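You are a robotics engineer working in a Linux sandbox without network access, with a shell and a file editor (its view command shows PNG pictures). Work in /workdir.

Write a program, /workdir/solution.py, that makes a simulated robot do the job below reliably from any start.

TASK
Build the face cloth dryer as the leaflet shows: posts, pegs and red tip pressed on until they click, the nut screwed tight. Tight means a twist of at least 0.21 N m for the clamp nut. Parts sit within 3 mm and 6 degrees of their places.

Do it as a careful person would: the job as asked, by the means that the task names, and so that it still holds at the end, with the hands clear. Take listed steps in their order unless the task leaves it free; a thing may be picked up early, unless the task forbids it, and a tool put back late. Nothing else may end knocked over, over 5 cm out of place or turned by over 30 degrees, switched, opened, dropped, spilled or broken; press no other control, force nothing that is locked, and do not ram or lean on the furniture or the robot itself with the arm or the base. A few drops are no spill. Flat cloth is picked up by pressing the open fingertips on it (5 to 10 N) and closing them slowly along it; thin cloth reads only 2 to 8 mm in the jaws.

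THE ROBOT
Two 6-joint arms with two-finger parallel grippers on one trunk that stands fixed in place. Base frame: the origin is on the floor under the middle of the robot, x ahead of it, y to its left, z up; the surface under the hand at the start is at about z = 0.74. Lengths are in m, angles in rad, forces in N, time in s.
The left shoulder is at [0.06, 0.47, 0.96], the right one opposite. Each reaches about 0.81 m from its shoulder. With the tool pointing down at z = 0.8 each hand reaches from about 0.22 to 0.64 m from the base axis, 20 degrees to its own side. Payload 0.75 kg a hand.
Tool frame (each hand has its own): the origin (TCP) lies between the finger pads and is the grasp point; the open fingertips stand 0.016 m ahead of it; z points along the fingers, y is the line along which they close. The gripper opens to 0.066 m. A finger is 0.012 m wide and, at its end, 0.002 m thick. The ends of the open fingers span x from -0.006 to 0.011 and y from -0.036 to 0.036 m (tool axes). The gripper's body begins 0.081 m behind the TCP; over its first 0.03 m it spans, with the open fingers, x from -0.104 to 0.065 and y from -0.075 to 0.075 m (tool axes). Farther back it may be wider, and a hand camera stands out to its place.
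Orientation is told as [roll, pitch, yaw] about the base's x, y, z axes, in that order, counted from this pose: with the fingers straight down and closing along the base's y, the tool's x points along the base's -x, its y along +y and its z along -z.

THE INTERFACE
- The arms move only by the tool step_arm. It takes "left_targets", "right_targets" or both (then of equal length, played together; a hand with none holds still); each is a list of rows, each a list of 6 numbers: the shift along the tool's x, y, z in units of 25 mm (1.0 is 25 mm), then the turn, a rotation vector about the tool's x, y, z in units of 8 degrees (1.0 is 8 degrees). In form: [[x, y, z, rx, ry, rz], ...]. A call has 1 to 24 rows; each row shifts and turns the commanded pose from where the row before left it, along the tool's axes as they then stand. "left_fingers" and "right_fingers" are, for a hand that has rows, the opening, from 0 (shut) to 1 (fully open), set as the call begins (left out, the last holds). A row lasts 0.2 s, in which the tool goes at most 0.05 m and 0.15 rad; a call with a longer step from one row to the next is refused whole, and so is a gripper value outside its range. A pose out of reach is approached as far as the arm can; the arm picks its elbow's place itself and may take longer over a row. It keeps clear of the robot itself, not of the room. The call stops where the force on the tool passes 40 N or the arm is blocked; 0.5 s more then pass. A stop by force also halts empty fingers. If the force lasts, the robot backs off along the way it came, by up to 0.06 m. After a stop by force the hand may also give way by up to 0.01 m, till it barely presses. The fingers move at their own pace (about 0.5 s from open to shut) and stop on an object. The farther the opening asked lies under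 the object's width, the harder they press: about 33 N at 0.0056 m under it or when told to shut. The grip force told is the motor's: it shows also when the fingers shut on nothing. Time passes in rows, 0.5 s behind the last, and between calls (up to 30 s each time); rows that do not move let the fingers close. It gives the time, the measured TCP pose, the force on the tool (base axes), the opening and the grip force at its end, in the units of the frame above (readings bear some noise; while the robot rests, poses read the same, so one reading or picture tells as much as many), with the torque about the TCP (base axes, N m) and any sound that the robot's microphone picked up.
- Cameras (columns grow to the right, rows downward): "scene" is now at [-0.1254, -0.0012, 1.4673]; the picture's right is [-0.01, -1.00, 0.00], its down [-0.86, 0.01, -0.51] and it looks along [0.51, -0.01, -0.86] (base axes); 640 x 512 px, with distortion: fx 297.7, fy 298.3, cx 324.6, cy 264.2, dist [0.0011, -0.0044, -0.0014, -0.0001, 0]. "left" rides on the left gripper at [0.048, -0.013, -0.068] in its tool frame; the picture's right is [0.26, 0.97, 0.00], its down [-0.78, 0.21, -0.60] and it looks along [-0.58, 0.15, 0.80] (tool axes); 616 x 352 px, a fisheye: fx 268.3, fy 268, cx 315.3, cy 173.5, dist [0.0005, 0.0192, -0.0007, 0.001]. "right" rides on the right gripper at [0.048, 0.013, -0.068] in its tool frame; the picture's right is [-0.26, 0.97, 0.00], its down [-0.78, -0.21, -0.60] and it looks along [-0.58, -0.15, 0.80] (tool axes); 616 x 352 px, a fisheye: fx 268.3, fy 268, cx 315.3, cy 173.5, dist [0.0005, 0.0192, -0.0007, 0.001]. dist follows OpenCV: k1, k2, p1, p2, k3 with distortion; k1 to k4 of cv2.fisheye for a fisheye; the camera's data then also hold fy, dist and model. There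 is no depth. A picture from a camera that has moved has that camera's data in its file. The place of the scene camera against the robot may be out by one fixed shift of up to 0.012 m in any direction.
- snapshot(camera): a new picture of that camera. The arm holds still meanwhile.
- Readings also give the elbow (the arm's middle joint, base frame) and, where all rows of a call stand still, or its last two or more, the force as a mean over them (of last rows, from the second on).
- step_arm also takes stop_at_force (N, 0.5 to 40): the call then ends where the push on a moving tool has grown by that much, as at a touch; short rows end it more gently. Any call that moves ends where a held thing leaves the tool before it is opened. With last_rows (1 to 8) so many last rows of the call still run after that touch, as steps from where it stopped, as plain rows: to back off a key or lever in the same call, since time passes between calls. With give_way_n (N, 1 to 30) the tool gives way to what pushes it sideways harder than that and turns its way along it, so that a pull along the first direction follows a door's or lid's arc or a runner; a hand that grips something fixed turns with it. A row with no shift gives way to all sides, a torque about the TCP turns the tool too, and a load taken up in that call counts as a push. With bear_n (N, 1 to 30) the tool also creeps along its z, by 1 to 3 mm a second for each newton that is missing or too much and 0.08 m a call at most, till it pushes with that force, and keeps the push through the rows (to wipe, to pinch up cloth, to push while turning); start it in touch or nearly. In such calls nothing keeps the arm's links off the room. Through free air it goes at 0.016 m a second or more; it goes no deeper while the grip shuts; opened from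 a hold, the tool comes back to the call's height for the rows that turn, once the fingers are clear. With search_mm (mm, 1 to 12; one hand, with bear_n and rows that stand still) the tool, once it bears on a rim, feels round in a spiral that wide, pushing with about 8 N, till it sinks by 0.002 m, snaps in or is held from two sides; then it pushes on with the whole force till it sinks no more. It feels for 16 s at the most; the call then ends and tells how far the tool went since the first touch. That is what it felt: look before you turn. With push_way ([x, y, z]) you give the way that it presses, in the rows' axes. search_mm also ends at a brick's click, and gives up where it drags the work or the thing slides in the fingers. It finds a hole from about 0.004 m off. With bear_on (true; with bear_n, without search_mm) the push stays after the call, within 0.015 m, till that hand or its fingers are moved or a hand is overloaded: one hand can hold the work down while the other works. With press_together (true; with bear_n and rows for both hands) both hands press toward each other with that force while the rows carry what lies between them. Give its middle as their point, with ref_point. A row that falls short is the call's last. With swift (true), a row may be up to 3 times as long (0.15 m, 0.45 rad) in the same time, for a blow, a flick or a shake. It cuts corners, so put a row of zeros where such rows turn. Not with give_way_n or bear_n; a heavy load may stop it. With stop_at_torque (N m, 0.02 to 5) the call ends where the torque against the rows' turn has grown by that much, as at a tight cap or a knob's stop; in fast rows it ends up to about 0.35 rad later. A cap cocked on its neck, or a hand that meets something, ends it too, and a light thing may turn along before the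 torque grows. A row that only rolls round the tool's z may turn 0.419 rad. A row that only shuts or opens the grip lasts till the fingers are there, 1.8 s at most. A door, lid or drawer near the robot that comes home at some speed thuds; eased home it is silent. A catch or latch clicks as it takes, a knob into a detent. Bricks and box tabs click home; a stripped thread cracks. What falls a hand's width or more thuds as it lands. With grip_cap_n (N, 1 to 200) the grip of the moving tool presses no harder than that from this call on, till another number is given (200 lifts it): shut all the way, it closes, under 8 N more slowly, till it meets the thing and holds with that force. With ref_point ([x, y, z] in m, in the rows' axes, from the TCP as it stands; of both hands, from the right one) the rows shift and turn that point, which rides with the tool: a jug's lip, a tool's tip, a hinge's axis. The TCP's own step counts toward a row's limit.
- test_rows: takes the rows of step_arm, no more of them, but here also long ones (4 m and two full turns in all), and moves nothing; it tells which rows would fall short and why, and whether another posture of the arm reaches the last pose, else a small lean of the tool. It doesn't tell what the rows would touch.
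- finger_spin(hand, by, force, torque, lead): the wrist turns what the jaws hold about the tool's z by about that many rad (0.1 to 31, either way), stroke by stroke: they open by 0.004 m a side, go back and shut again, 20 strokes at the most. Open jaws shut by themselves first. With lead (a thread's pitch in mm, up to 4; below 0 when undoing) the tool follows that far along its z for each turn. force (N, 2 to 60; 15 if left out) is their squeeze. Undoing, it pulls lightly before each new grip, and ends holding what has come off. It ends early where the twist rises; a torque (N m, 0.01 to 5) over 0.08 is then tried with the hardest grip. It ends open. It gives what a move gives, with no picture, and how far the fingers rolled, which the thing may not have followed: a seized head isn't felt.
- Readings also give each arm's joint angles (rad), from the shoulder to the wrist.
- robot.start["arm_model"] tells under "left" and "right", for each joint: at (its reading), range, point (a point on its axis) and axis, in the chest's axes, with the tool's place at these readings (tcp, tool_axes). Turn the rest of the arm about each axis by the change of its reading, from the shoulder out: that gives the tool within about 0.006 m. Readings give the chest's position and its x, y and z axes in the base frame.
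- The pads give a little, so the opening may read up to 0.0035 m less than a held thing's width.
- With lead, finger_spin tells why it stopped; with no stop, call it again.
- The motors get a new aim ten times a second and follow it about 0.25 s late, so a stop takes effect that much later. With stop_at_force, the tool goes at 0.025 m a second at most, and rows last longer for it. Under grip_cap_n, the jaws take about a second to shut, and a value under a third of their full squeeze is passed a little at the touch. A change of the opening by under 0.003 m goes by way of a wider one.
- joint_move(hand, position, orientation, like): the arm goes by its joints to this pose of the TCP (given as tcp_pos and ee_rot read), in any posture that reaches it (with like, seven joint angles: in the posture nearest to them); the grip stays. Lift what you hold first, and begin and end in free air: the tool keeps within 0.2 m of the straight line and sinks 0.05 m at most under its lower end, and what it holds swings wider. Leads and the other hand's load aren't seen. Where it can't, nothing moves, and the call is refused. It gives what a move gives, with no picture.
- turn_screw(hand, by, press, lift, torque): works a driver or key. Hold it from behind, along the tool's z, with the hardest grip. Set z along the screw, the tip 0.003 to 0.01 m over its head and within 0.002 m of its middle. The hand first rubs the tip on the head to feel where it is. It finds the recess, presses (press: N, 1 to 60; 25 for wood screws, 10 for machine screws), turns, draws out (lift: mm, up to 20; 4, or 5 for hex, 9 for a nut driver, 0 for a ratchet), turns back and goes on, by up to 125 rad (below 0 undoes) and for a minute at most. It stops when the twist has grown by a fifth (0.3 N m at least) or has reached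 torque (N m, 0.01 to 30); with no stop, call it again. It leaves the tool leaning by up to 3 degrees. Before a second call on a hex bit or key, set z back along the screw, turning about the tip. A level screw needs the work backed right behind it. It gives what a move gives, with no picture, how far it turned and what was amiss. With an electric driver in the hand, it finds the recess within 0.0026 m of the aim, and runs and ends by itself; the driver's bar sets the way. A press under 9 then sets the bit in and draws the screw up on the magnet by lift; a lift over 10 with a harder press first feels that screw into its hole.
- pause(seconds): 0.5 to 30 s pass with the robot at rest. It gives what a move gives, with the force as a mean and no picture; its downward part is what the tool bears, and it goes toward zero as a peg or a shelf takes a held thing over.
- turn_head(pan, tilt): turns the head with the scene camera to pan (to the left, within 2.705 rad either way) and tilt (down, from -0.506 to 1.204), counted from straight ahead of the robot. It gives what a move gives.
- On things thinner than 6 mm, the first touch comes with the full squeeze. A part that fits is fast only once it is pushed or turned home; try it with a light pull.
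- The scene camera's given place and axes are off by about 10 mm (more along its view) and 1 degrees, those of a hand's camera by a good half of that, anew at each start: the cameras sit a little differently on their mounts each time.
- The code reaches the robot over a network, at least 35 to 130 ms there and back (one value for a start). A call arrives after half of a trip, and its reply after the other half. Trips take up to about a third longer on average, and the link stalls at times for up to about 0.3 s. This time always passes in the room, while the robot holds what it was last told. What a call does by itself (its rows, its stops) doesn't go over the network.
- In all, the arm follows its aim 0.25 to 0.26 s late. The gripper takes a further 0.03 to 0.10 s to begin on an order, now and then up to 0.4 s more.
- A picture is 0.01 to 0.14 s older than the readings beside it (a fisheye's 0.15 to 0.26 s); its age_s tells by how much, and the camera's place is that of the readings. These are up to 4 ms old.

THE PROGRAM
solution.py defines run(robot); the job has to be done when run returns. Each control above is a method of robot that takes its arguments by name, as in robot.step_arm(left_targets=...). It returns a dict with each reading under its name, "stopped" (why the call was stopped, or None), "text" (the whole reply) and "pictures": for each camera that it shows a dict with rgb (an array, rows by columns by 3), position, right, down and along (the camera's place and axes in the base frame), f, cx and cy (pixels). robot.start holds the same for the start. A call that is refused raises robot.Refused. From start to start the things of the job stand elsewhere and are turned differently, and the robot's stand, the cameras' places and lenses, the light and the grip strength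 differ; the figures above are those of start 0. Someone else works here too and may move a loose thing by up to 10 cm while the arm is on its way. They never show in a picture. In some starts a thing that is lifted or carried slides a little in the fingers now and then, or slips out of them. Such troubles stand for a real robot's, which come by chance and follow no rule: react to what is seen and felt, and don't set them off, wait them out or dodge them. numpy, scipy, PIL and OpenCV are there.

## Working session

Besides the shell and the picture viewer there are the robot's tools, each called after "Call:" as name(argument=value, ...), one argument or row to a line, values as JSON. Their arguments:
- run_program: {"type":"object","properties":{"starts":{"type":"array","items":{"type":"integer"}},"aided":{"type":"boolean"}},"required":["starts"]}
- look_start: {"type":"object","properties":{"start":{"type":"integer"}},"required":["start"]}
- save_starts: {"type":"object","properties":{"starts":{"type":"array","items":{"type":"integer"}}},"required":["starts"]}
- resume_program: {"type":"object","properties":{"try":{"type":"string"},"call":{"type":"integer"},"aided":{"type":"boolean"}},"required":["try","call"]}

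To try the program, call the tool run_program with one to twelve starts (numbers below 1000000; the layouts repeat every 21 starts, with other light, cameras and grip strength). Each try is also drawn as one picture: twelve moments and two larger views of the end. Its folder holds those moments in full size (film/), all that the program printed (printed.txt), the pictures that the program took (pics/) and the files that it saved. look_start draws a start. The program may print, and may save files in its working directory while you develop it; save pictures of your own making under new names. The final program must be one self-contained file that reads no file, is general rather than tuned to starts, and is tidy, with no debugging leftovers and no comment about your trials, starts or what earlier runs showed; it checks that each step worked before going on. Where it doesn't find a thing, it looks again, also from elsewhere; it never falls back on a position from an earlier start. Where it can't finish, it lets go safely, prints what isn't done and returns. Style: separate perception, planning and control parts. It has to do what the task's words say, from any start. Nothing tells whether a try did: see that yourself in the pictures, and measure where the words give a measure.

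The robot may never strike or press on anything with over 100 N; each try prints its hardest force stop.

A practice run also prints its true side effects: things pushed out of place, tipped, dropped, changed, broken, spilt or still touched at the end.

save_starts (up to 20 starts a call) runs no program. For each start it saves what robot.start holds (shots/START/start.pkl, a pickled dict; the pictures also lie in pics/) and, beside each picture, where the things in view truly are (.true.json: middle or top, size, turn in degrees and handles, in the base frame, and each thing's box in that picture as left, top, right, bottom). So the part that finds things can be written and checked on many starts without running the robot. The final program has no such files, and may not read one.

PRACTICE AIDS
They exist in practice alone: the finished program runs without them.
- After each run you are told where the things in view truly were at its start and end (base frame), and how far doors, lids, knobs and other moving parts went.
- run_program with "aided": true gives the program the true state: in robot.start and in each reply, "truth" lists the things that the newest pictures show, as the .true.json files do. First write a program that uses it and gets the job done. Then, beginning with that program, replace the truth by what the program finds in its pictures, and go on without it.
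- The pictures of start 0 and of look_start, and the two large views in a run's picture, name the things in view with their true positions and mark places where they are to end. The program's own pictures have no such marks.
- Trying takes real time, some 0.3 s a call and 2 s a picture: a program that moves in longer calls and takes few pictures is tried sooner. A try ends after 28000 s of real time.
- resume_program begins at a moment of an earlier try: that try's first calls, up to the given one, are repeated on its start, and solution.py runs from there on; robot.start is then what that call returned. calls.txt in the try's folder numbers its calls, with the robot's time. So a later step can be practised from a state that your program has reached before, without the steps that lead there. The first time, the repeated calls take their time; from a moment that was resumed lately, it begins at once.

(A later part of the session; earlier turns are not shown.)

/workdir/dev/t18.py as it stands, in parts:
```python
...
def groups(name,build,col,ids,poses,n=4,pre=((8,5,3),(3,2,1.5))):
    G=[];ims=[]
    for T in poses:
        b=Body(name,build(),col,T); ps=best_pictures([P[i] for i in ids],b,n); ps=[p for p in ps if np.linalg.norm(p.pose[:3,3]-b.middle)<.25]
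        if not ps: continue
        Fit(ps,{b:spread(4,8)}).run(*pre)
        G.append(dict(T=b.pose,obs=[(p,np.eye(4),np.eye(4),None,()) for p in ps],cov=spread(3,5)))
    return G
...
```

```bash
cd /workdir; cat src/h_planner.py
```

```text
# ======================================================================
# Planning: grasps, routes, places and viewpoints
# ======================================================================

class Trouble(Exception):
    """A step did not go as planned."""


class World:
    """What is known of the table and of the things on it."""

    def __init__(self, hands):
        self.hands, self.parts = hands, make_parts()
        self.height = 0.74
        self.stand = Body("robot's stand", slab_shape(-300, 190, -700, 700, -300, 0), pose=shift(z=0.85))
        self.table = Body("table", slab_shape(0, 900, 0, 1800, -60, 0))
        self.wall = Body("wall", slab_shape(-700, 900, -200, -30, -100, 900))
        self.neighbour = Body("next table", slab_shape(0, 900, 1270, 1800, 0, 110))
        self.set_table(shift(0.25, -0.59, self.height))
        self.board, self.rack = Body("board", board_shape(), "wood"), Body("rack", rack_shape(), "wood")
        self.leaflet = Body("leaflet", leaflet_shape(), "white")
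        self.foot = self.parts["foot"][0]
        self.surveyed = self.foot_placed = False
        self.imagined = []

    def set_table(self, corner):
        """Place the table by its near right corner, with the wall on its right and the next table on its left."""
        self.table.pose = self.wall.pose = self.neighbour.pose = corner
        self.front_edge = corner[0, 3] + corner[0, 1] * (-0.1 - corner[1, 3])

    def things(self, *without):
        """All that has a known place, but for the robot and the bare table."""
        every = [self.board, self.rack, self.leaflet] + [part for parts in self.parts.values() for part in parts]
        return [body for body in every if body.pose is not None and body not in without]

    def obstacles(self, *without):
        return [self.table, self.stand, self.wall, self.neighbour] + self.imagined + self.things(*without)

    def finished(self, site):
        """The bodies of the dryer as it will stand at this site, by name."""
        bodies = {"foot": [self.foot.moved(frame(self.foot.pose[:3, :3], site))]}
        for name, under, seats in STEPS:
            bodies[name] = [self.parts[name][0].moved(parent.pose @ seat) for parent in bodies[under] for seat in seats]
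        return bodies

    @contextmanager
    def imagining(self, dryer, name):
        """Take the dryer as an obstacle, as far as it will be built when the last part of this name is fetched."""
        names = list(dryer)[:list(dryer).index(name) + (len(dryer[name]) > 1)]
        self.imagined = [body for earlier in names for body in dryer[earlier]]
        try:
            yield
        finally:
            self.imagined = []

    def built(self):
        return [self.foot] + [part for parts in self.parts.values() for part in parts if part.parent]

    def above(self, part):
        """A part of the dryer and all that it carries."""
        return [part] + [body for other in self.built() if other.parent is part for body in self.above(other)]

    def correct(self, part, pose):
        """Give a part of the dryer a new pose. What it carries follows, and a post draws along what is under it."""
        twist, upper = offset(pose, part.pose), self.above(part)
        change = nudge(shift(*part.pose[:3, 3]), twist) @ shift(*-part.pose[:3, 3])
        drawn = shift(*twist[:3] * (part.name != "arm"))
        for body in self.built():
            body.pose = (change if body in upper else drawn) @ body.pose

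    def open_steps(self):
        """The leaflet's steps that are not done: the part's name, and the free places for it."""
        steps = []
        for name, under, seats in STEPS:
            places = [(parent, seat) for parent in self.parts[under] for seat in seats if not any(
                part.parent is parent and np.allclose(part.seat[:3, 3], seat[:3, 3], atol=MM) for part in self.parts[name])]
            steps += [(name, places)] if places else []
        return steps

    def loose(self, *without):
        return [body for body in self.things(self.foot, *without) if isinstance(body, Part) and not body.parent]


class Choices:
    """For each grip of a kind, the cheapest way to take it up or to set it down with one hand."""

    def __init__(self, hand, poses, costs, postures, gaps):
        """costs, postures and gaps have a row for each pose of the part and a column for each grip."""
        self.hand, self.which = hand, costs.argmin(0)
        column = np.arange(costs.shape[1])
        self.poses, self.costs = poses[self.which], costs[self.which, column]
        self.postures, self.gaps = postures[self.which, column], gaps[self.which, column]


class Planner:
    HOVER, LIFT, BACK = 55 * MM, 35 * MM, 35 * MM
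    HANDOVER, REGRASP = 0.9, 1.2

    def __init__(self, world, rng):
        self.world, self.rng = world, rng

    def _choices(self, hand, poses, grips, widths, lift, back, rate):
        """Rate all reachable pairs of pose and grip, with the fingers well apart or, failing that, less."""
        tools = (poses[:, None] @ grips).reshape(-1, 4, 4)
        widths = np.tile(widths, len(poses))
        postures, strain = hand.postures(tools, raised(tools, lift), tools @ shift(z=-back))
        live = np.flatnonzero(np.isfinite(strain) & (apply_each(tools, EZ * -0.14)[:, 2] > self.world.height + 0.04))
        tall = self.world.obstacles(*(part for part in self.world.loose() if part.colour or part in (hand.load, hand.other.load)))
        for step in (0, back / 2, back):
            live = live[hand.link_room(hand.nearest(tools[live] @ shift(z=-step), postures[live]), tall, 5 * MM) > 0]
        costs, gaps = np.full(len(tools), np.inf), np.zeros(len(tools))
        for gap, extra in ((Kind.GAP, 0.0), (2.3 * MM, 0.5)):
            cost = strain[live] + extra + rate(tools[live], widths[live], gap)
            better = cost < costs[live]
            costs[live[better]], gaps[live[better]] = cost[better], gap
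            live = live[cost > strain[live] + 0.5]
        shape = (len(poses), len(grips))
        return Choices(hand, poses, costs.reshape(shape), postures.reshape(*shape, 6), gaps.reshape(shape))

    @staticmethod
    def _rate(checks, cost=0.0):
        """Add penalties for lack of room to a cost. Each check: tools, openings, obstacles, least and ample room, weight."""
        cost = cost + np.zeros(len(checks[0][0]))
        for tools, openings, obstacles, least, ample, weight in checks:
            live = np.flatnonzero(np.isfinite(cost))
            room = gripper_room(tools[live], openings[live], obstacles, ample)
            cost[live] += np.where(room > least, weight * ramp(room, ample, least) ** 2, np.inf)
        return cost

    def pickings(self, hand, part, pose=None):
        """The ways to pick the part up from where it lies, or from another pose."""
        kind, pose = part.kind, part.pose if pose is None else pose
        loose = self.world.loose(part)
        firm = self.world.obstacles(part, *loose)

        def rate(tools, widths, gap):
            wide = widths + 2 * gap
            return self._rate([(tools, wide, firm, 0.6 * MM, 1.2 * MM, 0.2), (tools, widths, firm, 0.4 * MM, 0.5 * MM, 0),
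                               (tools @ shift(z=-5 * MM), wide, firm, 0.6 * MM, 4 * MM, 1),
                               (tools, wide, loose, -3 * MM, 3 * MM, 3), (tools, widths, loose, -3 * MM, 1 * MM, 2)] +
                              [(trip, wide, firm + loose, -1 * MM, 4 * MM, 1) for trip in
                               (tools @ shift(z=-15 * MM), tools @ shift(z=-30 * MM), raised(tools, 15 * MM))] +
                              [(trip, wide, firm + loose, 4 * MM, 10 * MM, 0.5) for trip in
                               (tools @ shift(z=-self.HOVER), raised(tools, self.LIFT))])

        tools, widths, costs, _ = kind.approaches
        choices = self._choices(hand, pose @ kind.shape.copies, tools, widths, self.LIFT, self.HOVER, rate)
        under_another = kind.cloud.room(raised(pose, 6 * MM)[None], loose, 0.0)[0] < -1.5 * MM
        choices.costs += costs + 2.0 * under_another
        return choices

    def placings(self, hand, part, goals, joining, held=False):
        """The ways to join the part, or to put it down, at any of the goals; for the grip in hand or for all."""
        kind, obstacles = part.kind, self.world.obstacles(part)
        if held:
            grips, widths, flaws = hand.grip[None], np.array([hand.width]), np.array([kind.flaw_of(hand.grip)])
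        else:
            grips, widths, flaws = kind.grips, kind.widths, kind.flaws + 0.5 * kind.weakness
        flaws = flaws if joining else np.zeros(len(grips))
        lift = kind.lift if joining else self.LIFT
        least, ample = (1.5 * MM, 6 * MM) if joining else (-1 * MM, 0)

        def rate(tools, widths, gap):
            wide = widths + 2 * gap
            return self._rate([(tools, wide, obstacles, least, ample, 0.6)] +
                              [(trip, wide, obstacles, 2 * MM, 6 * MM, 0.4) for trip in
                               (tools @ shift(z=-15 * MM), raised(tools, lift / 2))] +
                              [(trip, wide, obstacles, 4 * MM, 10 * MM, 0.4) for trip in
                               (tools @ shift(z=-self.BACK), raised(tools, lift))])

        poses = (np.array(goals)[:, None] @ kind.shape.copies).reshape(-1, 4, 4)
        usable = np.where(np.isfinite(flaws)[:, None, None], grips, np.nan)
        choices = self._choices(hand, poses, usable, widths, lift, self.BACK, rate)
        choices.costs += flaws
        choices.which //= len(kind.shape.copies)
        return choices

    @staticmethod
    def partners(kind, grip, width):
        """For each grip of the kind, the cost of sharing the part with this one, and the best copy of it."""
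        grips = (kind.shape.copies[:, None] @ kind.grips).reshape(-1, 4, 4)
        wide = np.tile(kind.widths + 2 * kind.GAP, len(kind.shape.copies))
        cost = np.where(grips[:, :3, 2] @ grip[:3, 2] < 0.5, 0.0, np.inf)
        for mine, theirs in ((0, 0), (0, 0.025), (0.025, 0)):
            live = np.flatnonzero(np.isfinite(cost))
            room = gripper_room(grips[live] @ shift(z=-theirs), wide[live],
                                gripper_bodies(grip @ shift(z=-mine), width + 2 * kind.GAP), 12 * MM)
            cost[live] = np.maximum(cost[live], np.where(room > 4 * MM, 0.6 * ramp(room, 12 * MM, 4 * MM), np.inf))
        cost = cost.reshape(-1, len(kind.grips))
        return cost.min(0), cost.argmin(0)

    def prospects(self, part, goals):
        """For each hand and grip, the cost of joining the part with at most 0, 1 and 2 handovers on the way."""
        kind, hands = part.kind, self.world.hands
        levels = [{hand: self.placings(hand, part, goals, joining=True).costs for hand in hands}]
        for _ in range(0 if kind.stands else 2):
            level = {hand: costs.copy() for hand, costs in levels[-1].items()}
            for hand in hands:
                onward = levels[-1][hand.other] + kind.weakness
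                for i in varied(kind.grips, onward, 14):
                    if i not in kind.partners:
                        kind.partners[i] = self.partners(kind, kind.grips[i], kind.widths[i])[0]
                    np.minimum(level[hand], self.HANDOVER + kind.partners[i] + onward[i], out=level[hand])
            levels.append(level)
        return levels

    def best_pick(self, parts, onward, poses=None):
        """Of all parts, hands and grips the cheapest, counting the way onward: cost, part, choices, grip."""
        options = [(np.inf, None, None, None)]
        for part, pose in zip(parts, poses or [None] * len(parts)):
            for hand in self.world.hands:
                if np.isfinite(onward[hand]).any():
                    choices = self.pickings(hand, part, pose)
                    total = choices.costs + onward[hand][part.kind.approaches[3]] + part.failures * self.rng.random(len(choices.costs)) * 0.5
                    options.append((total.min() + 0.3 * part.failures, part, choices, total.argmin()))
        return min(options, key=lambda option: option[0])

    def spots(self, part, rate, keep_off=(), anyhow=False):
        """For one free place after another, best first by their rating, the poses in which the part may rest there."""
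        world, shape, cloud = self.world, part.shape, part.kind.cloud
        boards = [world.board, world.rack]
        others = world.things(part, *boards) + list(keep_off)
        places = apply(world.table.pose, grid([0.03, 0.05 + shape.radius, 0], [0.5, 1.08 - shape.radius, 0], 0.012).reshape(-1, 3))
        places[:, 2] = ground_at(places, boards, world.height)
        room = np.min([body.shape.distance(apply(inv(body.pose), places + EZ * height))
                       for body in others for height in (4 * MM, 12 * MM)], 0)
        score = np.where(room > 0.02, rate(places) + 0.5 * ramp(room - shape.radius, 0.045, 0), np.inf)
        corners = np.vstack(shape.corners) - shape.middle
        lying = shape.rests[:1] if part.kind.stands else shape.rests if anyhow else shape.rests[1:3]
        turns = [rz(yaw) @ R for R in lying for yaw in np.arange(0, 360, 30 if shape.symmetry == 1 else 360) * DEG]
        rests = np.array([frame(R, -EZ * (corners @ R[2]).min()) for R in turns])
        outlines = corners @ rests[:, :3, :3].transpose(0, 2, 1) * (1 + 8 * MM / shape.radius)
        for i in np.argsort(score)[:np.isfinite(score).sum()]:
            if np.isfinite(score[i]):
                around = places[i] + outlines
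                level = (ground_at(around, boards, world.height) == places[i, 2]) & (around[..., 0] > world.front_edge + 0.01)
                poses = shift(*places[i]) @ rests[level.all(1)] @ shift(*-shape.middle)
                poses = poses[cloud.room(raised(poses, 8 * MM), boards, 8 * MM) > 7 * MM]
                poses = poses[cloud.room(poses, others, 15 * MM) > 14 * MM]
                if len(poses):
                    score[np.linalg.norm(places - places[i], axis=1) < 0.04] = np.inf
                    yield list(poses)

    def handy_spots(self, part, hand, site, keep_off=(), anyhow=False):
        """Free places that are easy for this hand, not far from the part and not near the dryer's site."""
        def rate(places):
            from_site, from_part = (np.linalg.norm((places - point)[:, :2], axis=1) for point in (site, part.middle))
            return 8 * np.abs(hand.reach(places) - 0.42) + 2 * ramp(from_site, 0.3, 0.1) + from_part

        return self.spots(part, rate, keep_off, anyhow)

    def best_move(self, part, poses):
        """The cheapest way for one hand to take the part to one of these poses: cost, choices, grip."""
        ends = {hand: self.placings(hand, part, poses, joining=False).costs for hand in self.world.hands}
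        imagined, self.world.imagined = self.world.imagined, []
        cost, _, choices, i = self.best_pick([part], ends)
        self.world.imagined = imagined
        return cost, choices, i

    def ferry_spots(self, part, onward):
        """Free places, best first, from which a hand can take the part onward; and what that costs."""
        receiver = min(onward, key=lambda hand: onward[hand].min())
        near_part = receiver.reach(part.middle) < 0.7

        def rate(places):
            far = [hand.reach(places) for hand in (receiver, receiver.other)]
            return 3 * ramp(far[0], 0.48, 0.75) ** 2 + (0.2 if near_part else 2) * ramp(far[1], 0.5, 0.75) ** 2

        spots = list(islice(self.spots(part, rate), 8))
        costs = [self.best_pick([part], onward, poses[:1])[0] for poses in spots]
        return [(costs[i], spots[i]) for i in np.argsort(costs) if np.isfinite(costs[i])]

    def _drag_ways(self, part):
        """Free straight ways along which a part may be dragged, best first by how it can be taken at their end."""
        world, cloud, others = self.world, part.kind.cloud, self.world.things(part) + [self.world.wall]
        ways = np.array([[*way, 0] for length in (0.03, 0.055, 0.09) for way in regular(24, length)])
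        stations = np.array([shift(*way * share + EZ * 3 * MM) for way in ways for share in np.linspace(0, 1, 8)]) @ part.pose
        room = cloud.room(stations, others, 2.5 * MM).reshape(len(ways), -1)
        ways = ways[(room.min(1) > room[:, 0] - MM) & (part.middle[0] + ways[:, 0] > world.front_edge + part.shape.radius)]
        reach = np.min([hand.reach(part.middle + ways) for hand in world.hands], 0)
        best = np.argsort(np.abs(reach - 0.45))[:10]
        anyhow = {hand: np.zeros(len(part.kind.grips)) for hand in world.hands}
        costs = [min(self.best_pick([part], anyhow, [shift(*way) @ part.pose])[0], 3) for way in ways[best]]
        return ways[best[np.argsort(costs + 10 * np.abs(reach[best] - 0.45))]]

    def dragging(self, part, count=3000):
        """How to drag a part with the shut fingertips pressed on its top: hand, posture, tool and way; or None."""
        world, skin = self.world, apply(part.pose, part.kind.cloud.points.reshape(-1, 3))
        spine, obstacles = part.pose @ (shift(*part.shape.middle) if part.shape.spine is None else part.shape.spine), world.obstacles(part)
        spots = apply(spine, EZ * self.rng.uniform(-0.3, 0.3, (count, 1)) * part.shape.radius)
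        spots[:, 2] = skin[np.argsort(np.linalg.norm(skin[:, :2] - spine[:2, 3], axis=1))[:len(skin) // 5], 2].max()
        hand = min(world.hands, key=lambda hand: hand.reach(part.middle))
        tools = self._pointing(hand, spots, [-0.8, -1.1, -np.pi], [0.8, 0, np.pi])
        tools[:, :3, 3] = spots - tools[:, :3, :3] @ FINGERTIP + np.abs(tools[:, 2, :1]) * EZ * 5 * MM
        for way in self._drag_ways(part):
            stations = [shift(*way * share - unit(way) * 3 * MM) @ tools for share in (0, 0.5, 1)]
            postures, costs = hand.postures(*stations, raised(stations[0], self.LIFT), raised(stations[-1], self.LIFT))
            costs = self._rate([(station, np.zeros(count), obstacles, 1.5 * MM, 8 * MM, 0.5) for station in stations], costs)
            costs[hand.link_room(np.nan_to_num(postures), obstacles, 5 * MM) <= 0] = np.inf
            if np.isfinite(costs.min()):
                return hand, postures[costs.argmin()], stations[0][costs.argmin()], way
        return None

    def meeting(self, giver, grip, count=12000):
        """Postures of both hands for a handover to this grip, or None."""
        world, taker, part = self.world, giver.other, giver.load
        poses = np.tile(np.eye(4), (count, 1, 1))
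        poses[:, :3, :3] = Rotation.random(count, self.rng).as_matrix()
        poses[:, :3, 3] = self.rng.uniform([world.front_edge + 0.1, -0.25, world.height + 0.1],
                                           [world.front_edge + 0.28, 0.25, world.height + 0.52], (count, 3))
        poses = poses @ shift(*-part.shape.middle)
        mine, theirs = poses @ giver.grip, poses @ grip
        (given, cost), (taken, strain) = (hand.postures(tools, tools @ shift(z=-self.HOVER))
                                          for hand, tools in ((giver, mine), (taker, theirs)))
        cost = cost + strain + 1.5 * poses[:, 2, 3] + 0.05 * np.abs(given - giver.joints).max(1)
        order, obstacles = np.argsort(np.nan_to_num(cost, nan=np.inf))[:np.isfinite(cost).sum()], world.obstacles(part)
        for first in range(0, len(order), 300):
            best = order[first:first + 300]
            for hand, q in ((giver, given), (taker, taken)):
                best = best[hand.room(q[best], obstacles, 31 * MM) > 30 * MM]
            for i in best:
                if min(giver.link_room(given[i], taker.bodies(taken[i]), 0.02)[0],
                       taker.link_room(taken[i], giver.bodies(given[i]), 0.02)[0]) > 0.01:
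                    return given[i], taken[i]
        return None

    def _pointing(self, hand, targets, low, high):
        """Randomly turned tool frames; their yaw counts from the bearing of each target, their pitch from straight down."""
        bearing = np.arctan2(*(targets - hand.shoulder)[:, 1::-1].T)
        angles = self.rng.uniform(low, high, (len(targets), 3)) + bearing[:, None] * EX
        tools = np.tile(np.eye(4), (len(targets), 1, 1))
        tools[:, :3, :3] = Rotation.from_euler("ZYZ", angles + [0, np.pi, 0]).as_matrix()
        return tools

    def views(self, hand, targets, distances, elevations, obstacles, margin):
        """Random free postures, one try for each target, from which the camera looks at it; and their strain."""
        mount = hand.rig.mount
        tools = self._pointing(hand, targets, [-1.3, -1.7, -np.pi], [1.3, 0.5, np.pi])
        sight = tools[:, :3, :3] @ mount[:3, :3] @ unit([0, -0.2, 1])
        eyes = targets - sight * self.rng.uniform(*distances, (len(targets), 1))
        tools[:, :3, 3] = eyes - tools[:, :3, :3] @ mount[:3, 3]
        steep = np.arcsin(-sight[:, 2]) / DEG
        postures, strain = hand.postures(tools[(steep > elevations[0]) & (steep < elevations[1])])
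        postures, strain = postures[np.isfinite(strain)], strain[np.isfinite(strain)]
        free = hand.room(postures, obstacles, margin + MM) > margin
        return postures[free], strain[free]

    def best_view(self, hand, points, blockers, obstacles, eye, depth):
        """A posture from which the camera sees most of these points, across the sight from another eye; or None."""
        middle = points.mean(0)
        near = 0.1 + np.ptp(points, axis=0).max() / 3
        postures, strain = self.views(hand, np.tile(middle, (1200, 1)), (near, near + depth), (10, 60), obstacles, 22 * MM)
        eyes = (hand.tools(postures) @ hand.rig.mount)[:, :3, 3]
        cost = 0.4 * strain + 0.12 * np.abs(postures - hand.joints).max(1) + 4 * np.linalg.norm(eyes - middle, axis=1)
        cost += 0.8 * (unit(eyes - middle) @ unit(eye - middle)) ** 2
        best = np.argsort(cost)[:40]
        hidden = np.array([hidden_share(points, eyes[i], blockers) for i in best])
        return postures[best[np.argmin(cost[best] + 2 * hidden)]] if len(best) else None

    def survey_views(self, hands, lenses, cells, count, obstacles):
        """For each hand a round of varied postures; together they see each cell from several sides."""
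        options = []
        for hand in hands:
            targets = cells[self.rng.integers(len(cells), size=1500)]
            postures, strain = self.views(hand, targets, (0.2, 0.33), (42, 80), obstacles, 30 * MM)
            for q, cost, camera in list(zip(postures, strain, hand.tools(postures) @ hand.rig.mount))[:250]:
                seen, lens = apply(inv(camera), cells), lenses[hand]
                sharp = np.minimum(1, (0.26 / np.linalg.norm(seen, axis=1)) ** 2.5)
                options.append((hand, q, cost, camera, lens.lookup(lens.clear, lens.pixels(seen)) * sharp))
        rounds, covering = {hand: [] for hand in hands}, np.zeros(len(cells))
        if not options:
            return rounds
        sights, turns = np.array([o[4] for o in options]), np.array([o[3][:3, :3] for o in options])
        appeal = np.exp(-0.4 * np.array([o[2] for o in options]))
        for _ in range(count):
            best = np.argmax(appeal * (np.exp(-covering / 1.5) * (1 - np.exp(-sights / 1.5))).sum(1))
            hand, q = options[best][:2]
            rounds[hand].append(q)
            covering += sights[best]
            alike = ramp((turns * turns[best]).sum((1, 2)), 1.8, 3)
            appeal *= np.where([o[0] is hand for o in options], 0.9 - 0.45 * alike, 1)
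        return {hand: shortest_round(hand.joints, postures) for hand, postures in rounds.items()}

    def foot_site(self):
        """Where the foot should stand: one hand must reach straight down onto the nut, and the other come near."""
        world = self.world
        left, right = world.board.middle[1], world.rack.middle[1]
        places = grid([world.front_edge + 0.07, right, 0], [0.65, left, 0], 2 * MM).reshape(-1, 3) + EZ * world.height
        places = np.vstack([places, world.foot.pose[:3, 3]])
        reach = np.sort([hand.reach(places) for hand in world.hands], 0)
        cost = 12 * np.maximum(reach[0] - 0.475, 0) + 100 * np.maximum(reach[0] - 0.495, 0) + 2 * reach[1] - 0.7 * (places[:, 1] > 0)
        cost += 20 * np.maximum(world.front_edge + 0.09 - places[:, 0], 0)
        for board in (world.board, world.rack):
            beside = np.abs(apply(inv(board.pose), places[:-1]) - board.shape.middle) - (board.shape.high - board.shape.middle)
            cost[:-1] += np.where(np.linalg.norm(np.maximum(beside[:, :2], 0), axis=1) > 0.088, 0, 50)
        cost[-1] -= 0.3
        return places[cost.argmin()]


def varied(grips, costs, count):
    """The indices of some cheap grips that differ from each other."""
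    costs, chosen = costs.copy(), []
    while len(chosen) < count and np.isfinite(costs.min()):
        i = costs.argmin()
        chosen.append(i)
        apart = np.linalg.norm(grips[:, :3, 2] - grips[i, :3, 2], axis=1) + np.linalg.norm(grips[:, :3, 3] - grips[i, :3, 3], axis=1) / 0.04
        costs += 0.3 * ramp(apart, 0.9, 0.2)
        costs[i] = np.inf
    return chosen


def shortest_round(start, postures):
    """The postures in an order that keeps the way from the start short."""
    ordered, left = [start], list(postures)
    while left:
        ordered.append(left.pop(int(np.argmin([np.abs(q - ordered[-1]).max() for q in left]))))
    return ordered[1:]


def hidden_share(points, eye, blockers):
    hidden = np.zeros(len(points), bool)
    for body in blockers:
        back = inv(body.pose)
        hidden |= body.shape.hides(apply(back, points), apply(back, eye))
    return hidden.mean()
```

```bash
cd /workdir; cat src/c_shapes.py; cat dev/nl.py dev/rs.py; cd dev; python rs.py 029
```

```text
# ======================================================================
# Shapes of the parts, of their trays and of the gripper (in mm)
# ======================================================================

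def foot_shape():
    s = Shape(1.5, symmetry=6)
    s.cylinder(14.87, 12, 36, 0.3)
    s.opening(hexagon(14.15), 36)
    s.solid([[*p, z] for radius, z in ((85, 0), (85, 8.7), (22, 12)) for p in regular(28, radius)])
    s.spacing = 4
    s.cylinder(85, 0, 8.7, 0.5, filled=False)
    return s.done()


def dish_shape():
    s = Shape(2, symmetry=0)
    s.cylinder(20.2, 5.6, 18)
    s.circle(15.5, 18, 1, hole=True)
    s.spacing = 4
    s.circle(66.5, 0, -1)
    s.circle(70, 18, 1)
    s.circle(67, 18, 1, hole=True)
    s.solid([[*p, z] for p in regular(28, 66.5) for z in (0, 5.6)])
    ring = regular(20, 1.0)
    for a, b in zip(ring, np.roll(ring, -1, 0)):
        s.solid([[*(p * r), z] for p in (a, b) for r, z in ((64.5, 0), (66.5, 0), (67.9, 18), (70, 18))])
    return s.done()


def coupler_shape():
    s = Shape(1.2, symmetry=6)
    s.cylinder(18, 0, 4.8, 0.4)
    s.cylinder(13.5, 4.8, 38, 0.4)
    s.opening(hexagon(13.4), 38)
    s.opening(hexagon(12.3), 0, -1)
    return s.done()


def hub_shape():
    s = Shape(1.5, symmetry=6)
    s.cylinder(14, 20, 36)
    s.opening(hexagon(14.3), 36)
    for k in range(6):
        s.opening(rectangle(22.375, 33.625, -5.1, 5.1), 20, at=frame(rz(k * np.pi / 3)))
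    s.spacing = 2.5
    s.cylinder(42, 0, 20)
    return s.done()


def cover_shape():
    s = Shape(1.5, symmetry=0)
    s.cylinder(18.3, 2.7, 16)
    s.circle(4.5, 16, 1, hole=True)
    s.spacing = 2.5
    s.cylinder(40, 0, 2.7)
    return s.done()


def nut_shape():
    s = Shape(1.2, symmetry=0)
    s.cylinder(15.5, 3.6, 13.2)
    s.cylinder(9.75, 0, 3.6, rims=(-1,))
    s.circle(4.2, 13.2, 1, hole=True)
    s.circle(4.8, 0, -1, hole=True)
    return s.done()


def tip_shape():
    s = Shape(1.0, symmetry=0)
    s.cylinder(8.5, 0, 15.4, 0.2)
    s.circle(4.7, 0, -1, hole=True)
    return s.done()


def arm_shape():
    """A bar with a tenon under its inner end and a pin on its outer end."""
    s = Shape(1.2, spine=frame(ry(np.pi / 2), np.array([47.3, 0, 4.85]) * MM))
    s.spigot(lambda inset: rectangle(inset - 5.425, 5.425 - inset, inset - 4.875, 4.875 - inset), 0, -15.9, 1.0, 1.0)
    s.cylinder(3.3, 9.7, 20.6, 0.7, rims=(1,), at=shift(94.4))
    s.spacing = 2.5
    s.prism(rectangle(-5.2, 99.8, -4.3, 4.3), 0, 9.7, 0.2)
    return s.done()


def peg_shape():
    """A socket for the arm's pin, with two jaws beside it."""
    s = Shape(1.3, spine=shift(15.9 * MM, 0, -3.9 * MM))
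    s.cylinder(7.5, 0, 13.7, 0.1)
    s.circle(3.9, 0, -1, hole=True)
    s.block(6, 11.9, -3, 3, 2, 11.7)
    s.spacing = 1.8
    for side in (1, -1):
        sections = ((-35.7, 0.2, 4.5), (-3.9, 2.0, 6.15), (27.9, 5.1, 7.8))
        s.loft([(z, rectangle(*sorted([side * a, side * b]), -5.15, 5.15)) for z, a, b in sections], at=shift(15.9))
    return s.done()


def short_post_shape():
    s = Shape(1.5, symmetry=6)
    s.spigot(lambda inset: hexagon(14 - 2 * inset), 22, 0, 1.5, 1.5)
    s.spigot(lambda inset: hexagon(12 - 2 * inset), 117, 133, 1.5, 1.5)
    s.spacing = 2.5
    s.prism(hexagon(19), 22, 117)
    return s.done()


def threaded_post_shape():
    s = Shape(1.5, symmetry=6)
    s.spigot(lambda inset: hexagon(13 - 2 * inset), 16, 0, 1.4, 1.4)
    s.spigot(lambda inset: hexagon(14 - 2 * inset), 91.6, 126, 1.4, 1.4)
    s.cylinder(3.9, 126, 162, 1, rims=(1,))
    s.spacing = 2.5
    s.prism(hexagon(19), 16, 91.6)
    return s.done()


def rack_shape():
    s = Shape(3)
    for k in range(6):
        for y in (0, -186):
            s.prism(rectangle(-9.85, 9.85, -9.85, 9.85), 0, 15, at=shift(52 * k, y))
            s.opening(rectangle(-5.7, 5.7, -5.7, 5.7), 15, at=shift(52 * k, y))
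        s.prism(rectangle(-7.8, 7.8, -2.8, 2.8), 0, 15, at=shift(52 * k, -85))
    s.spacing = 5
    s.prism(rectangle(-29, 288, -243.8, 23.9), -8, 0)
    return s.done()


def board_shape():
    s = Shape(3)
    for y in (0, -60):
        s.prism(rectangle(-11.8, 11.8, -11.8, 11.8), 0, 15, at=shift(0, y))
    s.spacing = 5
    s.prism(rectangle(-114, 205, -234.3, 34.8), -8, 0)
    return s.done()


def leaflet_shape():
    """A card folded like a tent, with the middle of its front's lower edge at the origin."""
    s = Shape(6)
    s.prism(np.array([[0, 0], [175, 0], [148, 260]]), -210.5, 210.5, at=frame(rx(np.pi / 2)))
    return s.done()


def slab_shape(*bounds):
    s = Shape(10)
    s.prism(rectangle(*bounds[:4]), *bounds[4:])
    return s.done()


def palm_shape():
    """All of the gripper behind the fingers: rail, camera, body and motor."""
    s = Shape(10)
    s.prism(rectangle(-30, 22, -77, 77), -100, -73)
    s.block(20, 62, -23, 23, -93, -68)
    s.block(-40, 30, -32, 32, -200, -100)
    s.block(-115, -36, -24, 24, -142, -95)
    return s.done()


def finger_shape():
    """The finger on the tool's +y side, with its tip's inner face at y = 0."""
    s = Shape(1.0)
    s.loft([(-31, rectangle(-19.2, 17.6, 5, 22.8)), (16.6, rectangle(-1.6, 8.3, 0.07, 1.4))], rims=(1,))
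    s.solid([[x, y, z] for z, xs, ys in ((-31, (-19.3, 17), (5, 22.8)), (-55, (-28, 20), (7, 29)),
                                         (-73, (-25, 20), (5, 32))) for x in xs for y in ys])
    bump = np.vstack([regular(12, 10.0) + [19, -48], [[17, -30]]])
    s.solid([[x, y, z] for x, z in bump for y in (6, 23 if z > -35 else 27.5)])
    return s.done()


FINGER = finger_shape()
FINGER_SKINS = FINGER.skins(3 * MM)
PALM = palm_shape()
LINK = slab_shape(-40, 40, -40, 40, -30, 330)


def finger_frames(opening):
    return shift(y=opening / 2), shift(y=-opening / 2) @ np.diag([1.0, -1, 1, 1])
"""nl.py RUN n0 n1 [regex to drop]: notes between two calls"""
import sys,glob,re
d=glob.glob('/workdir/runs/%s*'%sys.argv[1])[0]; drop=sys.argv[4] if len(sys.argv)>4 else 'moved|CHECK trouble'
for l in open(d+'/notes.txt'):
    m=re.match(r'\[(\d+) (\d+)s \d+c\]\s*(.*)',l)
    if m and int(sys.argv[2])<=int(m[1])<=int(sys.argv[3]) and not re.search(drop,l): print(m[1],m[2]+'s',re.sub(r'\s+',' ',m[3]).replace('[ ','[').replace('. ',' ').replace('np.float64','')[:170])
"""rs.py BATCH : short digest of each run of a batch"""
import sys,glob,re
for d in sorted(glob.glob('/workdir/runs/%s*'%sys.argv[1])):
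    L=open(d+'/notes.txt').read().splitlines(); out=[]; hov=0; meets=0; t0=0
    for l in L:
        m=re.match(r'\[(\d+) (\d+)s (\d+)c\] (.*)',l)
        if not m: out.append('\n   '+l[:150]); continue
        n,t,c,x=m.groups(); x=x.strip()
        hov+=x.startswith('hover'); meets+=x.startswith('meet')
        if x.startswith('CHECK') and 'trouble' not in x:
            out.append('%s:%d%s%s'%(x[6:].replace('post',''),int(t)-t0,'/h%d'%hov if hov>1 else '','/m%d'%meets if meets else '')); hov=meets=0; t0=int(t)
        elif x.startswith('!!') or x.startswith('HALT') or 'Traceback' in x: out.append('\n   [%s %ss] %s\n  '%(n,t,x[:130].replace('trying again: ','')))
        elif re.search('thud|pop|crack|force|blocked',x): out.append('<%s %s>'%(n,' '.join(re.findall('thud|pop|crack|force|blocked',x))))
        elif x.startswith('twist'): out.append('tw'+x.split()[1][:4])
    print('==',d.split('/')[-1],' '.join(out))
== 029_start10 survey:90 foot:356 dish1:62 short1:50 coupler1:51 threaded1:44 hub1:79 arm1:50 arm2:45 arm3:104/m2 arm4:93/m2 arm5:91/m2 arm6:96/m2 cover1:67 tw0.02 tw0.40 nut1:204 
   [941 1505s] !! the red tip cannot be joined as it lies in the fingers
   redtip1:64 peg1:52 peg2:84/m1 peg3:58 peg4:91/m2 peg5:101/m2 peg6:94/m2 
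   [1249 2034s] !! the dryer is built
  
== 029_start12 survey:91 
   [156 311s] !! the cover is not where it was seen
   foot:574 
   [351 687s] !! the dish slipped out of the left hand
   dish1:104 
   [499 898s] !! the short post does not go in
   short1:231/h16 coupler1:49 threaded1:43 hub1:125/h7 arm1:59 arm2:50 
   [831 1342s] !! the fingers missed the arm
   
   [843 1365s] !! there is no free way for the right arm
   
   [879 1457s] !! the fingers missed the arm
   <884 thud> 
   [893 1485s] !! the arm is not where it was seen
   
   [1009 1687s] !! the arm and the hub are not seen as expected
   arm3:366/m4 arm4:62 
   [1072 1814s] !! the arm is not where it was seen
   arm5:215 
   [1153 1969s] !! no arm is to be found
   
   [1189 2043s] !! no arm is to be found
   
   [1219 2104s] !! no arm is to be found
   
   [1250 2167s] !! no arm is to be found
   
   [1285 2234s] !! no arm is to be found
   
   [1285 2234s] !! not done: arm (1 to go), cover (1 to go), nut (1 to go), red tip (1 to go), peg (6 to go)
  
== 029_start13 survey:93 
   [84 204s] !! the fingers missed the arm
   
   [88 217s] !! the arm is not where it was seen
   <128 blocked> <136 blocked> foot:220 dish1:57 short1:48 coupler1:41 threaded1:39 hub1:48 
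   [356 616s] !! the hands cannot meet to pass the arm
   arm1:137/m4 arm2:67 arm3:45 arm4:73/m1 arm5:81/m1 arm6:79/m1 cover1:53 
   [797 1266s] !! the nut slipped out of the left hand
   tw0.02 tw0.34 nut1:212 redtip1:49 peg1:61 peg2:77/m1 peg3:46 peg4:63/m1 <1044 pop thud> <1045 thud> peg5:81/m1 peg6:79/m1 
   [1093 1757s] !! the dryer is built
  
== 029_start14 survey:94 
   [81 176s] !! the nut is not where it was seen
   <129 blocked> foot:211 dish1:56 short1:41 coupler1:49 threaded1:39 hub1:55 arm1:55 arm2:70/m1 arm3:73/m1 arm4:73/m1 arm5:74/m1 arm6:94/m2 cover1:53 
   [788 1245s] !! the nut slipped out of the left hand
   tw0.04 tw0.35 nut1:233 redtip1:46 
   [845 1324s] !! the peg is not where it was seen
   peg1:118/m1 
   [938 1508s] !! a view is left out: there is no free way for the right arm
   
   [958 1574s] !! the peg and the arm are not seen as expected
   
   [962 1580s] !! the peg is not on its seat
   
   [1042 1747s] !! the peg and the arm are not seen as expected
   
   [1046 1757s] !! a view is left out: there is no free way for the right arm
   
   [1049 1792s] !! the peg and the arm are not seen as expected
   
   [1071 1846s] !! a view is left out: there is no free way for the right arm
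   
   [1071 1846s] !! a view is left out: there is no free way for the right arm
   
   [1071 1846s] !! a view is left out: there is no free way for the right arm
   <1083 thud thud> <1084 thud> peg2:458/h2/m3 peg3:66/m1 peg4:74/m1 
   [1220 2111s] !! the peg and the arm are not seen as expected
   peg5:106/m2 
   [1241 2138s] !! no peg is to be found
   
   [1275 2210s] !! no peg is to be found
   
   [1310 2276s] !! the peg is not where it was seen
   
   [1352 2365s] !! no peg is to be found
   
   [1381 2425s] !! no peg is to be found
   
   [1381 2425s] !! not done: peg (1 to go)
  
```

```bash
cd /workdir/dev; ls ../runs | tail -20; python nl.py 029_start13 1030 1050; echo; python nl.py 029_start14 935 965
```

```text
024_start5
024_start6
025_start2
025_start4
025_start5
025_start6
026_start2
026_start4
026_start5
026_start6
027_start0
027_start1
027_start3
027_start7
028_start10
028_start12
029_start10
029_start12
029_start13
029_start14
1030 1646s crown 0.49 [-0 0.1 0.1 0 0.3 0.6]
1030 1646s fits [0.53 0.53] [0.59 0.47]
1030 1646s joint [0.53 0.53] [0.1 1 0.7 -0.2 0.4 -0.2] astray [1.2 -1.4 31.3 0.5 -0.5 -0.2]
1033 1649s fits [0.58 0.6 ] [0.61 0.57]
1033 1649s joint [0.58 0.6 ] [-0.6 2.9 1.7 -0 -0.6 0.3] astray [3 0.5 14.8 -0.6 -1.3 0.3]
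1037 1654s hover [-0.2 -0 15.1 -0.2 -0.4 -0.3] [0 0.]
1038 1655s touch [-0.2 -0.2 7.4 -0.7 0.4 -0.3]
1039 1658s push 4 [-1.2 -1.4 5.2 -0.5 0.5 -0 ]
1040 1661s push 4 [-1 -1 2.6 0 -0.2 -0.1]
1041 1664s push 8 [-4.2 -0.1 -6.9 -0.7 1.1 0.2]
1042 1667s step_arm ['heard: snap']
1042 1667s push 13 [-3.8 -0.5 -9.5 -0.9 1.2 0.2]
1044 1669s step_arm ['heard: pop, thud']
1045 1670s step_arm ['heard: thud']
1047 1670s joint [0.04 0.62] [0.6 -2.7 -0.8 0.5 -0.1 -0.5] astray [-4.1 0.1 -8.5 -0.9 1.2 0.3]
1047 1670s fits [0.19 0.6 ] [0.11 0.62]
1047 1670s joint [0.19 0.6 ] [-1.9 -5.4 -1 0.5 -0.3 1.4] astray [0 0 1.1 0 0 0 ]
1047 1670s fits [0.13 0.6 ] [0.06 0.59]
1047 1670s joint [0.13 0.6 ] [-1.8 0.6 -0.6 -0 -0.3 1.2] astray [0 -0 6.5 0 0 0 ]
1047 1670s joint [0.11 0.63] [-0.1 -1.6 2.8 -0.4 -0.6 -0.4] astray [0 -0 10.9 0 0 0 ]
1047 1670s RESULT peg clicks 1 [0 0 0 0 0 0.]
1047 1670s CHECK peg5
1047 1670s pick peg 2.13 right [[0.11, inf], [0.11, 1.03], [0.11, 1.03]]
1049 1679s look peg 0.71 [1.8 -2.3 -0.3 2.7 0 0.2]

938 1508s !! a view is left out: there is no free way for the right arm
942 1545s crown 0.66 [1.1 -0 -0.9 -0.2 -0.1 0.1]
942 1545s fits [0.65 0.75] [0.68 0.72]
942 1545s joint [0.65 0.75] [3.4 -0.3 0.3 0.7 0.7 1.1] astray [5.9 0.4 31.3 0.8 1.1 -0.7]
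945 1548s fits [0.71 0.7 ] [0.67 0.75]
945 1548s joint [0.71 0.7 ] [-0.6 0.1 0.7 0.6 0.7 0.4] astray [0.7 -1.4 17.4 0.5 0.7 -0.2]
947 1551s hover [0.5 -0.2 14.4 0.2 0.4 -0.3] [0 0.]
948 1552s touch [0.1 0.3 11.7 -0.1 0.1 -0 ]
949 1555s push 4 [0.1 -0.8 5.5 -0.2 -0.4 0 ]
950 1558s push 4 [0.7 -0 3.7 0.6 0.3 -0.2]
951 1561s push 4 [0.7 -0.3 3.6 0.6 0.3 0.2]
952 1564s push 8 [0.5 -2.2 1.6 0.5 0.2 0.1]
953 1567s push 13 [-1.1 -2.9 -3.7 -0.4 -0.4 0.2]
954 1570s push 19 [0.7 -3.6 -6.5 -0.6 -0.8 0.2]
955 1573s push 26 [2.7 -2.6 -8 -0.8 -1 -0 ]
958 1574s fits [0.21 0.36] [0.11 0.62] [0.22 0.64]
958 1574s joint [0.22 0.64] [-3.8 1.4 0.9 0.1 -0.5 -0.7] astray [0.9 -3.4 -5.1 -0.6 -0.8 0.1]
958 1574s fits [0.25 0.24] [0.38 0.52] [0.17 0.5 ]
958 1574s joint [0.38 0.52] [-2.6 1.2 1.1 0.2 -0.4 -0.5] astray [0.9 -3.4 -5.1 -0.6 -0.8 0.1]
958 1574s !! the peg and the arm are not seen as expected
962 1580s fits [0.22 0.48] [0.28 0.52]
962 1580s joint [0.28 0.52] [-0.1 -0.2 1.9 -0.2 -0.2 -1.7] astray [0.9 -3.4 -5.1 -0.6 -0.8 0.1]
962 1580s fits [0.28 0.45] [0.38 0.46]
962 1580s joint [0.38 0.46] [0.6 -0 0.3 -0.3 -0.3 -1.6] astray [-0 0 1.1 0 0 0 ]
962 1580s fits [0.35 0.41] [0.38 0.48]
962 1580s joint [0.38 0.48] [0.5 -0.1 0.8 -0.2 -0.3 -1.7] astray [-0 0 6.5 0 0 0 ]
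962 1580s joint [0.36 0.48] [0.6 -0.2 0.9 -0.2 -0.3 -1.7] astray [-0 0 10.9 0 0 0 ]
962 1580s !! trying again: the peg is not on its seat
```

```bash
cd /workdir/dev; cat > t100.py <<'E'
"""peg insertions: digest"""
import sys,glob,re
for d in sorted(sum([glob.glob('/workdir/runs/%s*'%a) for a in sys.argv[2:]],[])):
    L=open(d+'/notes.txt').read().splitlines(); cur=[]
    for l in L:
        m=re.match(r'\[(\d+) (\d+)s (\d+)c\] (.*)',l)
        if not m: continue
        n,t,c,x=m.groups(); x=re.sub(r'\s+',' ',x.strip()).replace('[ ','[').replace('. ',' ')
        if x.startswith('hover'): cur.append('H'+x[5:].split('] [')[0]+']')
        elif x.startswith('touch'): cur.append('T'+re.findall(r'\[(.*)\]',x)[0].split()[2])
        elif x.startswith('push'): cur.append('p%s:%s'%(x.split()[1],re.findall(r'\[(.*)\]',x)[0].split()[2]))
        elif 'snap' in x: cur.append('SNAP')
        elif 'pop' in x: cur.append('POP')
        elif x.startswith('RESULT'):
            if x[7:].startswith(sys.argv[1]): print(d[-11:],n,' '.join(cur),'=>',x[x.index('['):])
            cur=[]
E
python t100.py peg 024 025 026 027 028 029
```

```text
/026_start4 691 H [-0.4 0 15.6 0.3 -0.1 -0.2] T8.7 p4:4.4 SNAP p4:-1.1 => [-0.1 0.6 -0.4 -0.9 -0.2 1.4]
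/026_start4 758 H [0.2 0.4 14.4 -0.3 -0.2 -0 ] T7 p4:4.5 SNAP p4:-1.5 => [-1.9 -0.7 0.1 -0.4 0.5 -0.8]
/026_start5 642 H [-0.7 0.6 12.8 -0.3 0 -0 ] T10.4 p4:5.5 SNAP p4:-0.2 => [-0 -0.2 0 0.3 0.2 0.1]
/026_start5 678 H [0.1 -0.2 14.4 -0 0.1 -0.1] T10.8 p4:4.9 SNAP p4:-0.7 => [-1.3 0.1 -0.5 -0.4 -0.9 -1.9]
/026_start6 594 H [0.3 -0.1 15.1 -0.3 -0.1 0.3] T6.9 p4:4.8 SNAP p4:-0.4 => [0.2 0.4 -0.3 -1.8 0 -0.4]
/026_start6 637 H [-0.1 0.1 14.7 0.3 -0.4 0.2] T11.3 p4:6.3 SNAP p4:-0.9 => [0.9 -0.4 -0.1 -0.8 -0.4 -0.1]
/027_start3 1092 H [-0.8 1.2 16.5 0.3 -0.5 -0.1] T12.2 p4:3.8 p4:1.5 SNAP p8:-2.8 => [-0.2 0.5 0.7 0.6 -0.7 -2.4]
/027_start3 1126 H [-0.4 0.4 15.4 -0.1 0.3 -0.8] T10.1 p4:3.5 SNAP p4:-0.5 => [0.2 0.7 0.2 -0.4 -0.2 0.4]
/027_start3 1154 H [0.3 -0.3 14.6 -0.1 -0.1 0.1] T9.3 p4:4.8 SNAP p4:-2 => [-0.1 0 -0.3 -0.5 -0.3 2.7]
/027_start3 1210 H [-0.2 0.1 15.1 0 0.2 -0.3] T8.9 p4:6.5 SNAP p4:-0.1 => [0.1 -0.1 0.1 -0.1 -0.4 -0 ]
/027_start3 1274 H [0.1 0.1 15.4 0.3 -0.3 0.4] T13.6 p4:3.3 p4:0.7 p8:-0.5 p13:-1.4 p19:-2.7 p26:-4.3 p4:2.8 p8:1.9 p13:0.9 p19:-0.3 p26:-1.9 => [-0.4 0.6 2.2 -2 1.4 -0.1]
/027_start3 1300 p4:1.7 p8:0.7 p13:-0.3 p19:-1.6 p26:-3.7 p4:0.3 p8:-0.5 p13:-1.5 p19:-2.5 p26:-4.3 => [-0.3 0.5 1.8 -1.3 0.4 -0.2]
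/027_start3 1313 p4:0.4 p8:-0.5 SNAP p13:-1.4 => [-0.3 0.6 1.2 -1.6 1 -0.5]
/027_start3 1372 H [0 -0.1 14.1 0.1 -0.4 -0 ] T10.1 p4:6.5 SNAP p4:-1.2 => [0.2 0.1 -1.2 0.8 -0.1 1.1]
/027_start7 893 H [-0.3 -0 15.3 -0.5 0 0.1] T10.6 p4:9.9 p8:5.7 SNAP p4:-0.6 => [0.9 -1.1 -0.8 1.7 0.8 -1.4]
/027_start7 927 H [-0 0.7 13.9 0.7 0.1 -0 ] T7.4 p4:4 SNAP p4:-2.4 => [0 -0.1 -0.3 -0.5 -0.5 -0.1]
/027_start7 977 H [0.3 -0.3 17.1 -0.2 0.5 -0.6] T9.7 p4:2.6 SNAP p4:-2.6 => [3.2 -0.7 -5.3 -2.1 -0.9 2.5]
/027_start7 1030 H [0.2 0 13.9 -0.1 0.3 0.2] T10.8 p4:4.9 p4:-1.3 SNAP p8:-4.6 => [-0.3 1 -1.7 -0.2 -0.7 1.4]
/027_start7 1084 H [-0 -0.5 14.8 0.5 0.1 -0.1] T9.5 p4:4.1 SNAP p4:-1.5 => [1.1 -0.9 -1.5 -0.1 -0.4 -0.9]
/027_start7 1149 H [-0.6 0.5 15.1 0.2 -0.3 0 ] T9.9 p4:4.2 SNAP p4:-0.8 => [0.2 -0.7 -0.4 -1 -0.4 1.1]
029_start10 997 H [-0.1 -0.6 14.4 0.4 0.2 -0.1] T9.5 p4:3.8 SNAP p4:-1.9 => [-0 -0.2 -0.4 -0.2 -0.4 1.5]
029_start10 1045 H [0.1 -0.5 14.8 -0.3 0.3 0.5] T11.4 p4:3.6 SNAP p4:-0.3 => [-0.2 0.8 1.2 0.2 0.2 -0.8]
029_start10 1074 H [0.3 0 13.4 -0.3 -0 0.4] T8.4 p4:4.1 SNAP p4:-1.7 => [0.1 0.7 -0.1 -0.9 0.1 0.6]
029_start10 1130 H [-0.1 0 15 -0.3 0.1 -0.2] T8.9 p4:6.3 SNAP p4:0.2 => [-2.9 -0.6 0.6 -2.4 0.3 0.2]
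029_start10 1189 H [-0.6 1.1 15.1 0.1 0.1 -0.1] T7.3 p4:5.5 p4:0.9 SNAP p8:-1.8 => [-0.1 -0.6 -0.7 -0.1 -0.3 -0.2]
029_start10 1246 H [0.1 -0.1 13.1 -0 0.1 0.3] T8.8 p4:4.8 SNAP p4:-0.5 => [0.9 0.3 0.3 -0.8 -1.5 1.4]
029_start13 887 H [-0.2 0.1 14 0.2 0 0.1] T8.7 p4:3.1 SNAP p4:-3.5 => [0 -0.1 -0.6 -0.4 -0.1 -0.5]
029_start13 932 H [-0 0.2 13.9 -0.2 -0.4 0.1] T10.4 p4:7 p8:2.8 p4:-0.7 SNAP p8:-3.2 => [-3.8 -0.6 -1.2 1.7 0.4 -0.9]
029_start13 961 H [0.2 -0 14.7 -0.1 -0.2 -0.1] T12.2 p4:4.7 SNAP p4:-1.1 => [-0.1 0 -0.3 -1.2 0.3 0.9]
029_start13 1000 H [-0.3 -0.5 13.6 -0.1 0.5 0.1] T8.7 p4:4.5 p4:1 SNAP p8:-2.2 => [0 0 0 0 0 0.]
029_start13 1047 H [-0.2 -0 15.1 -0.2 -0.4 -0.3] T7.4 p4:5.2 p4:2.6 p8:-6.9 SNAP p13:-9.5 POP => [0 0 0 0 0 0.]
029_start13 1091 H [-0.8 0.3 15.6 0.2 0.7 -0 ] T12.3 p4:8.1 p8:4.3 p4:1.7 SNAP p8:-1 => [-0.1 0 1.8 1 0.1 0.2]
029_start14 907 H [0.3 0.3 15.8 -0.3 -0.5 -0 ] T10.8 p4:5.7 SNAP p4:-0.4 => [0.2 -0.5 0.2 -0.6 -0.3 0.1]
029_start14 1085 H [0.5 -0.2 14.4 0.2 0.4 -0.3] T11.7 p4:5.5 p4:3.7 p4:3.6 p8:1.6 p13:-3.7 p19:-6.5 p26:-8 SNAP H [0.7 -0 18 0.2 -0.2 0.2] T17.3 p4:16.6 p4:16.4 => [0 0 0 0 0 0.]
029_start14 1127 H [0.3 0.2 12.8 0.3 0.1 -0.2] T8.8 p4:4.2 SNAP p4:-1.8 => [-0.7 -0.5 -0.5 1.5 0.5 0.1]
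029_start14 1170 H [-0.5 -0.1 15 -0.4 0.3 -0.1] T8.1 p4:5.9 p4:2.1 SNAP p8:-0.6 => [-0.4 0.7 -0.3 -0.3 -0.8 0 ]
029_start14 1241 H [0.1 -0.5 13.7 -0.2 0.7 0.1] T6.7 p4:2.8 SNAP p4:-2.5 => [0.3 0.6 -0.6 0.4 -0.7 -0.5]
```

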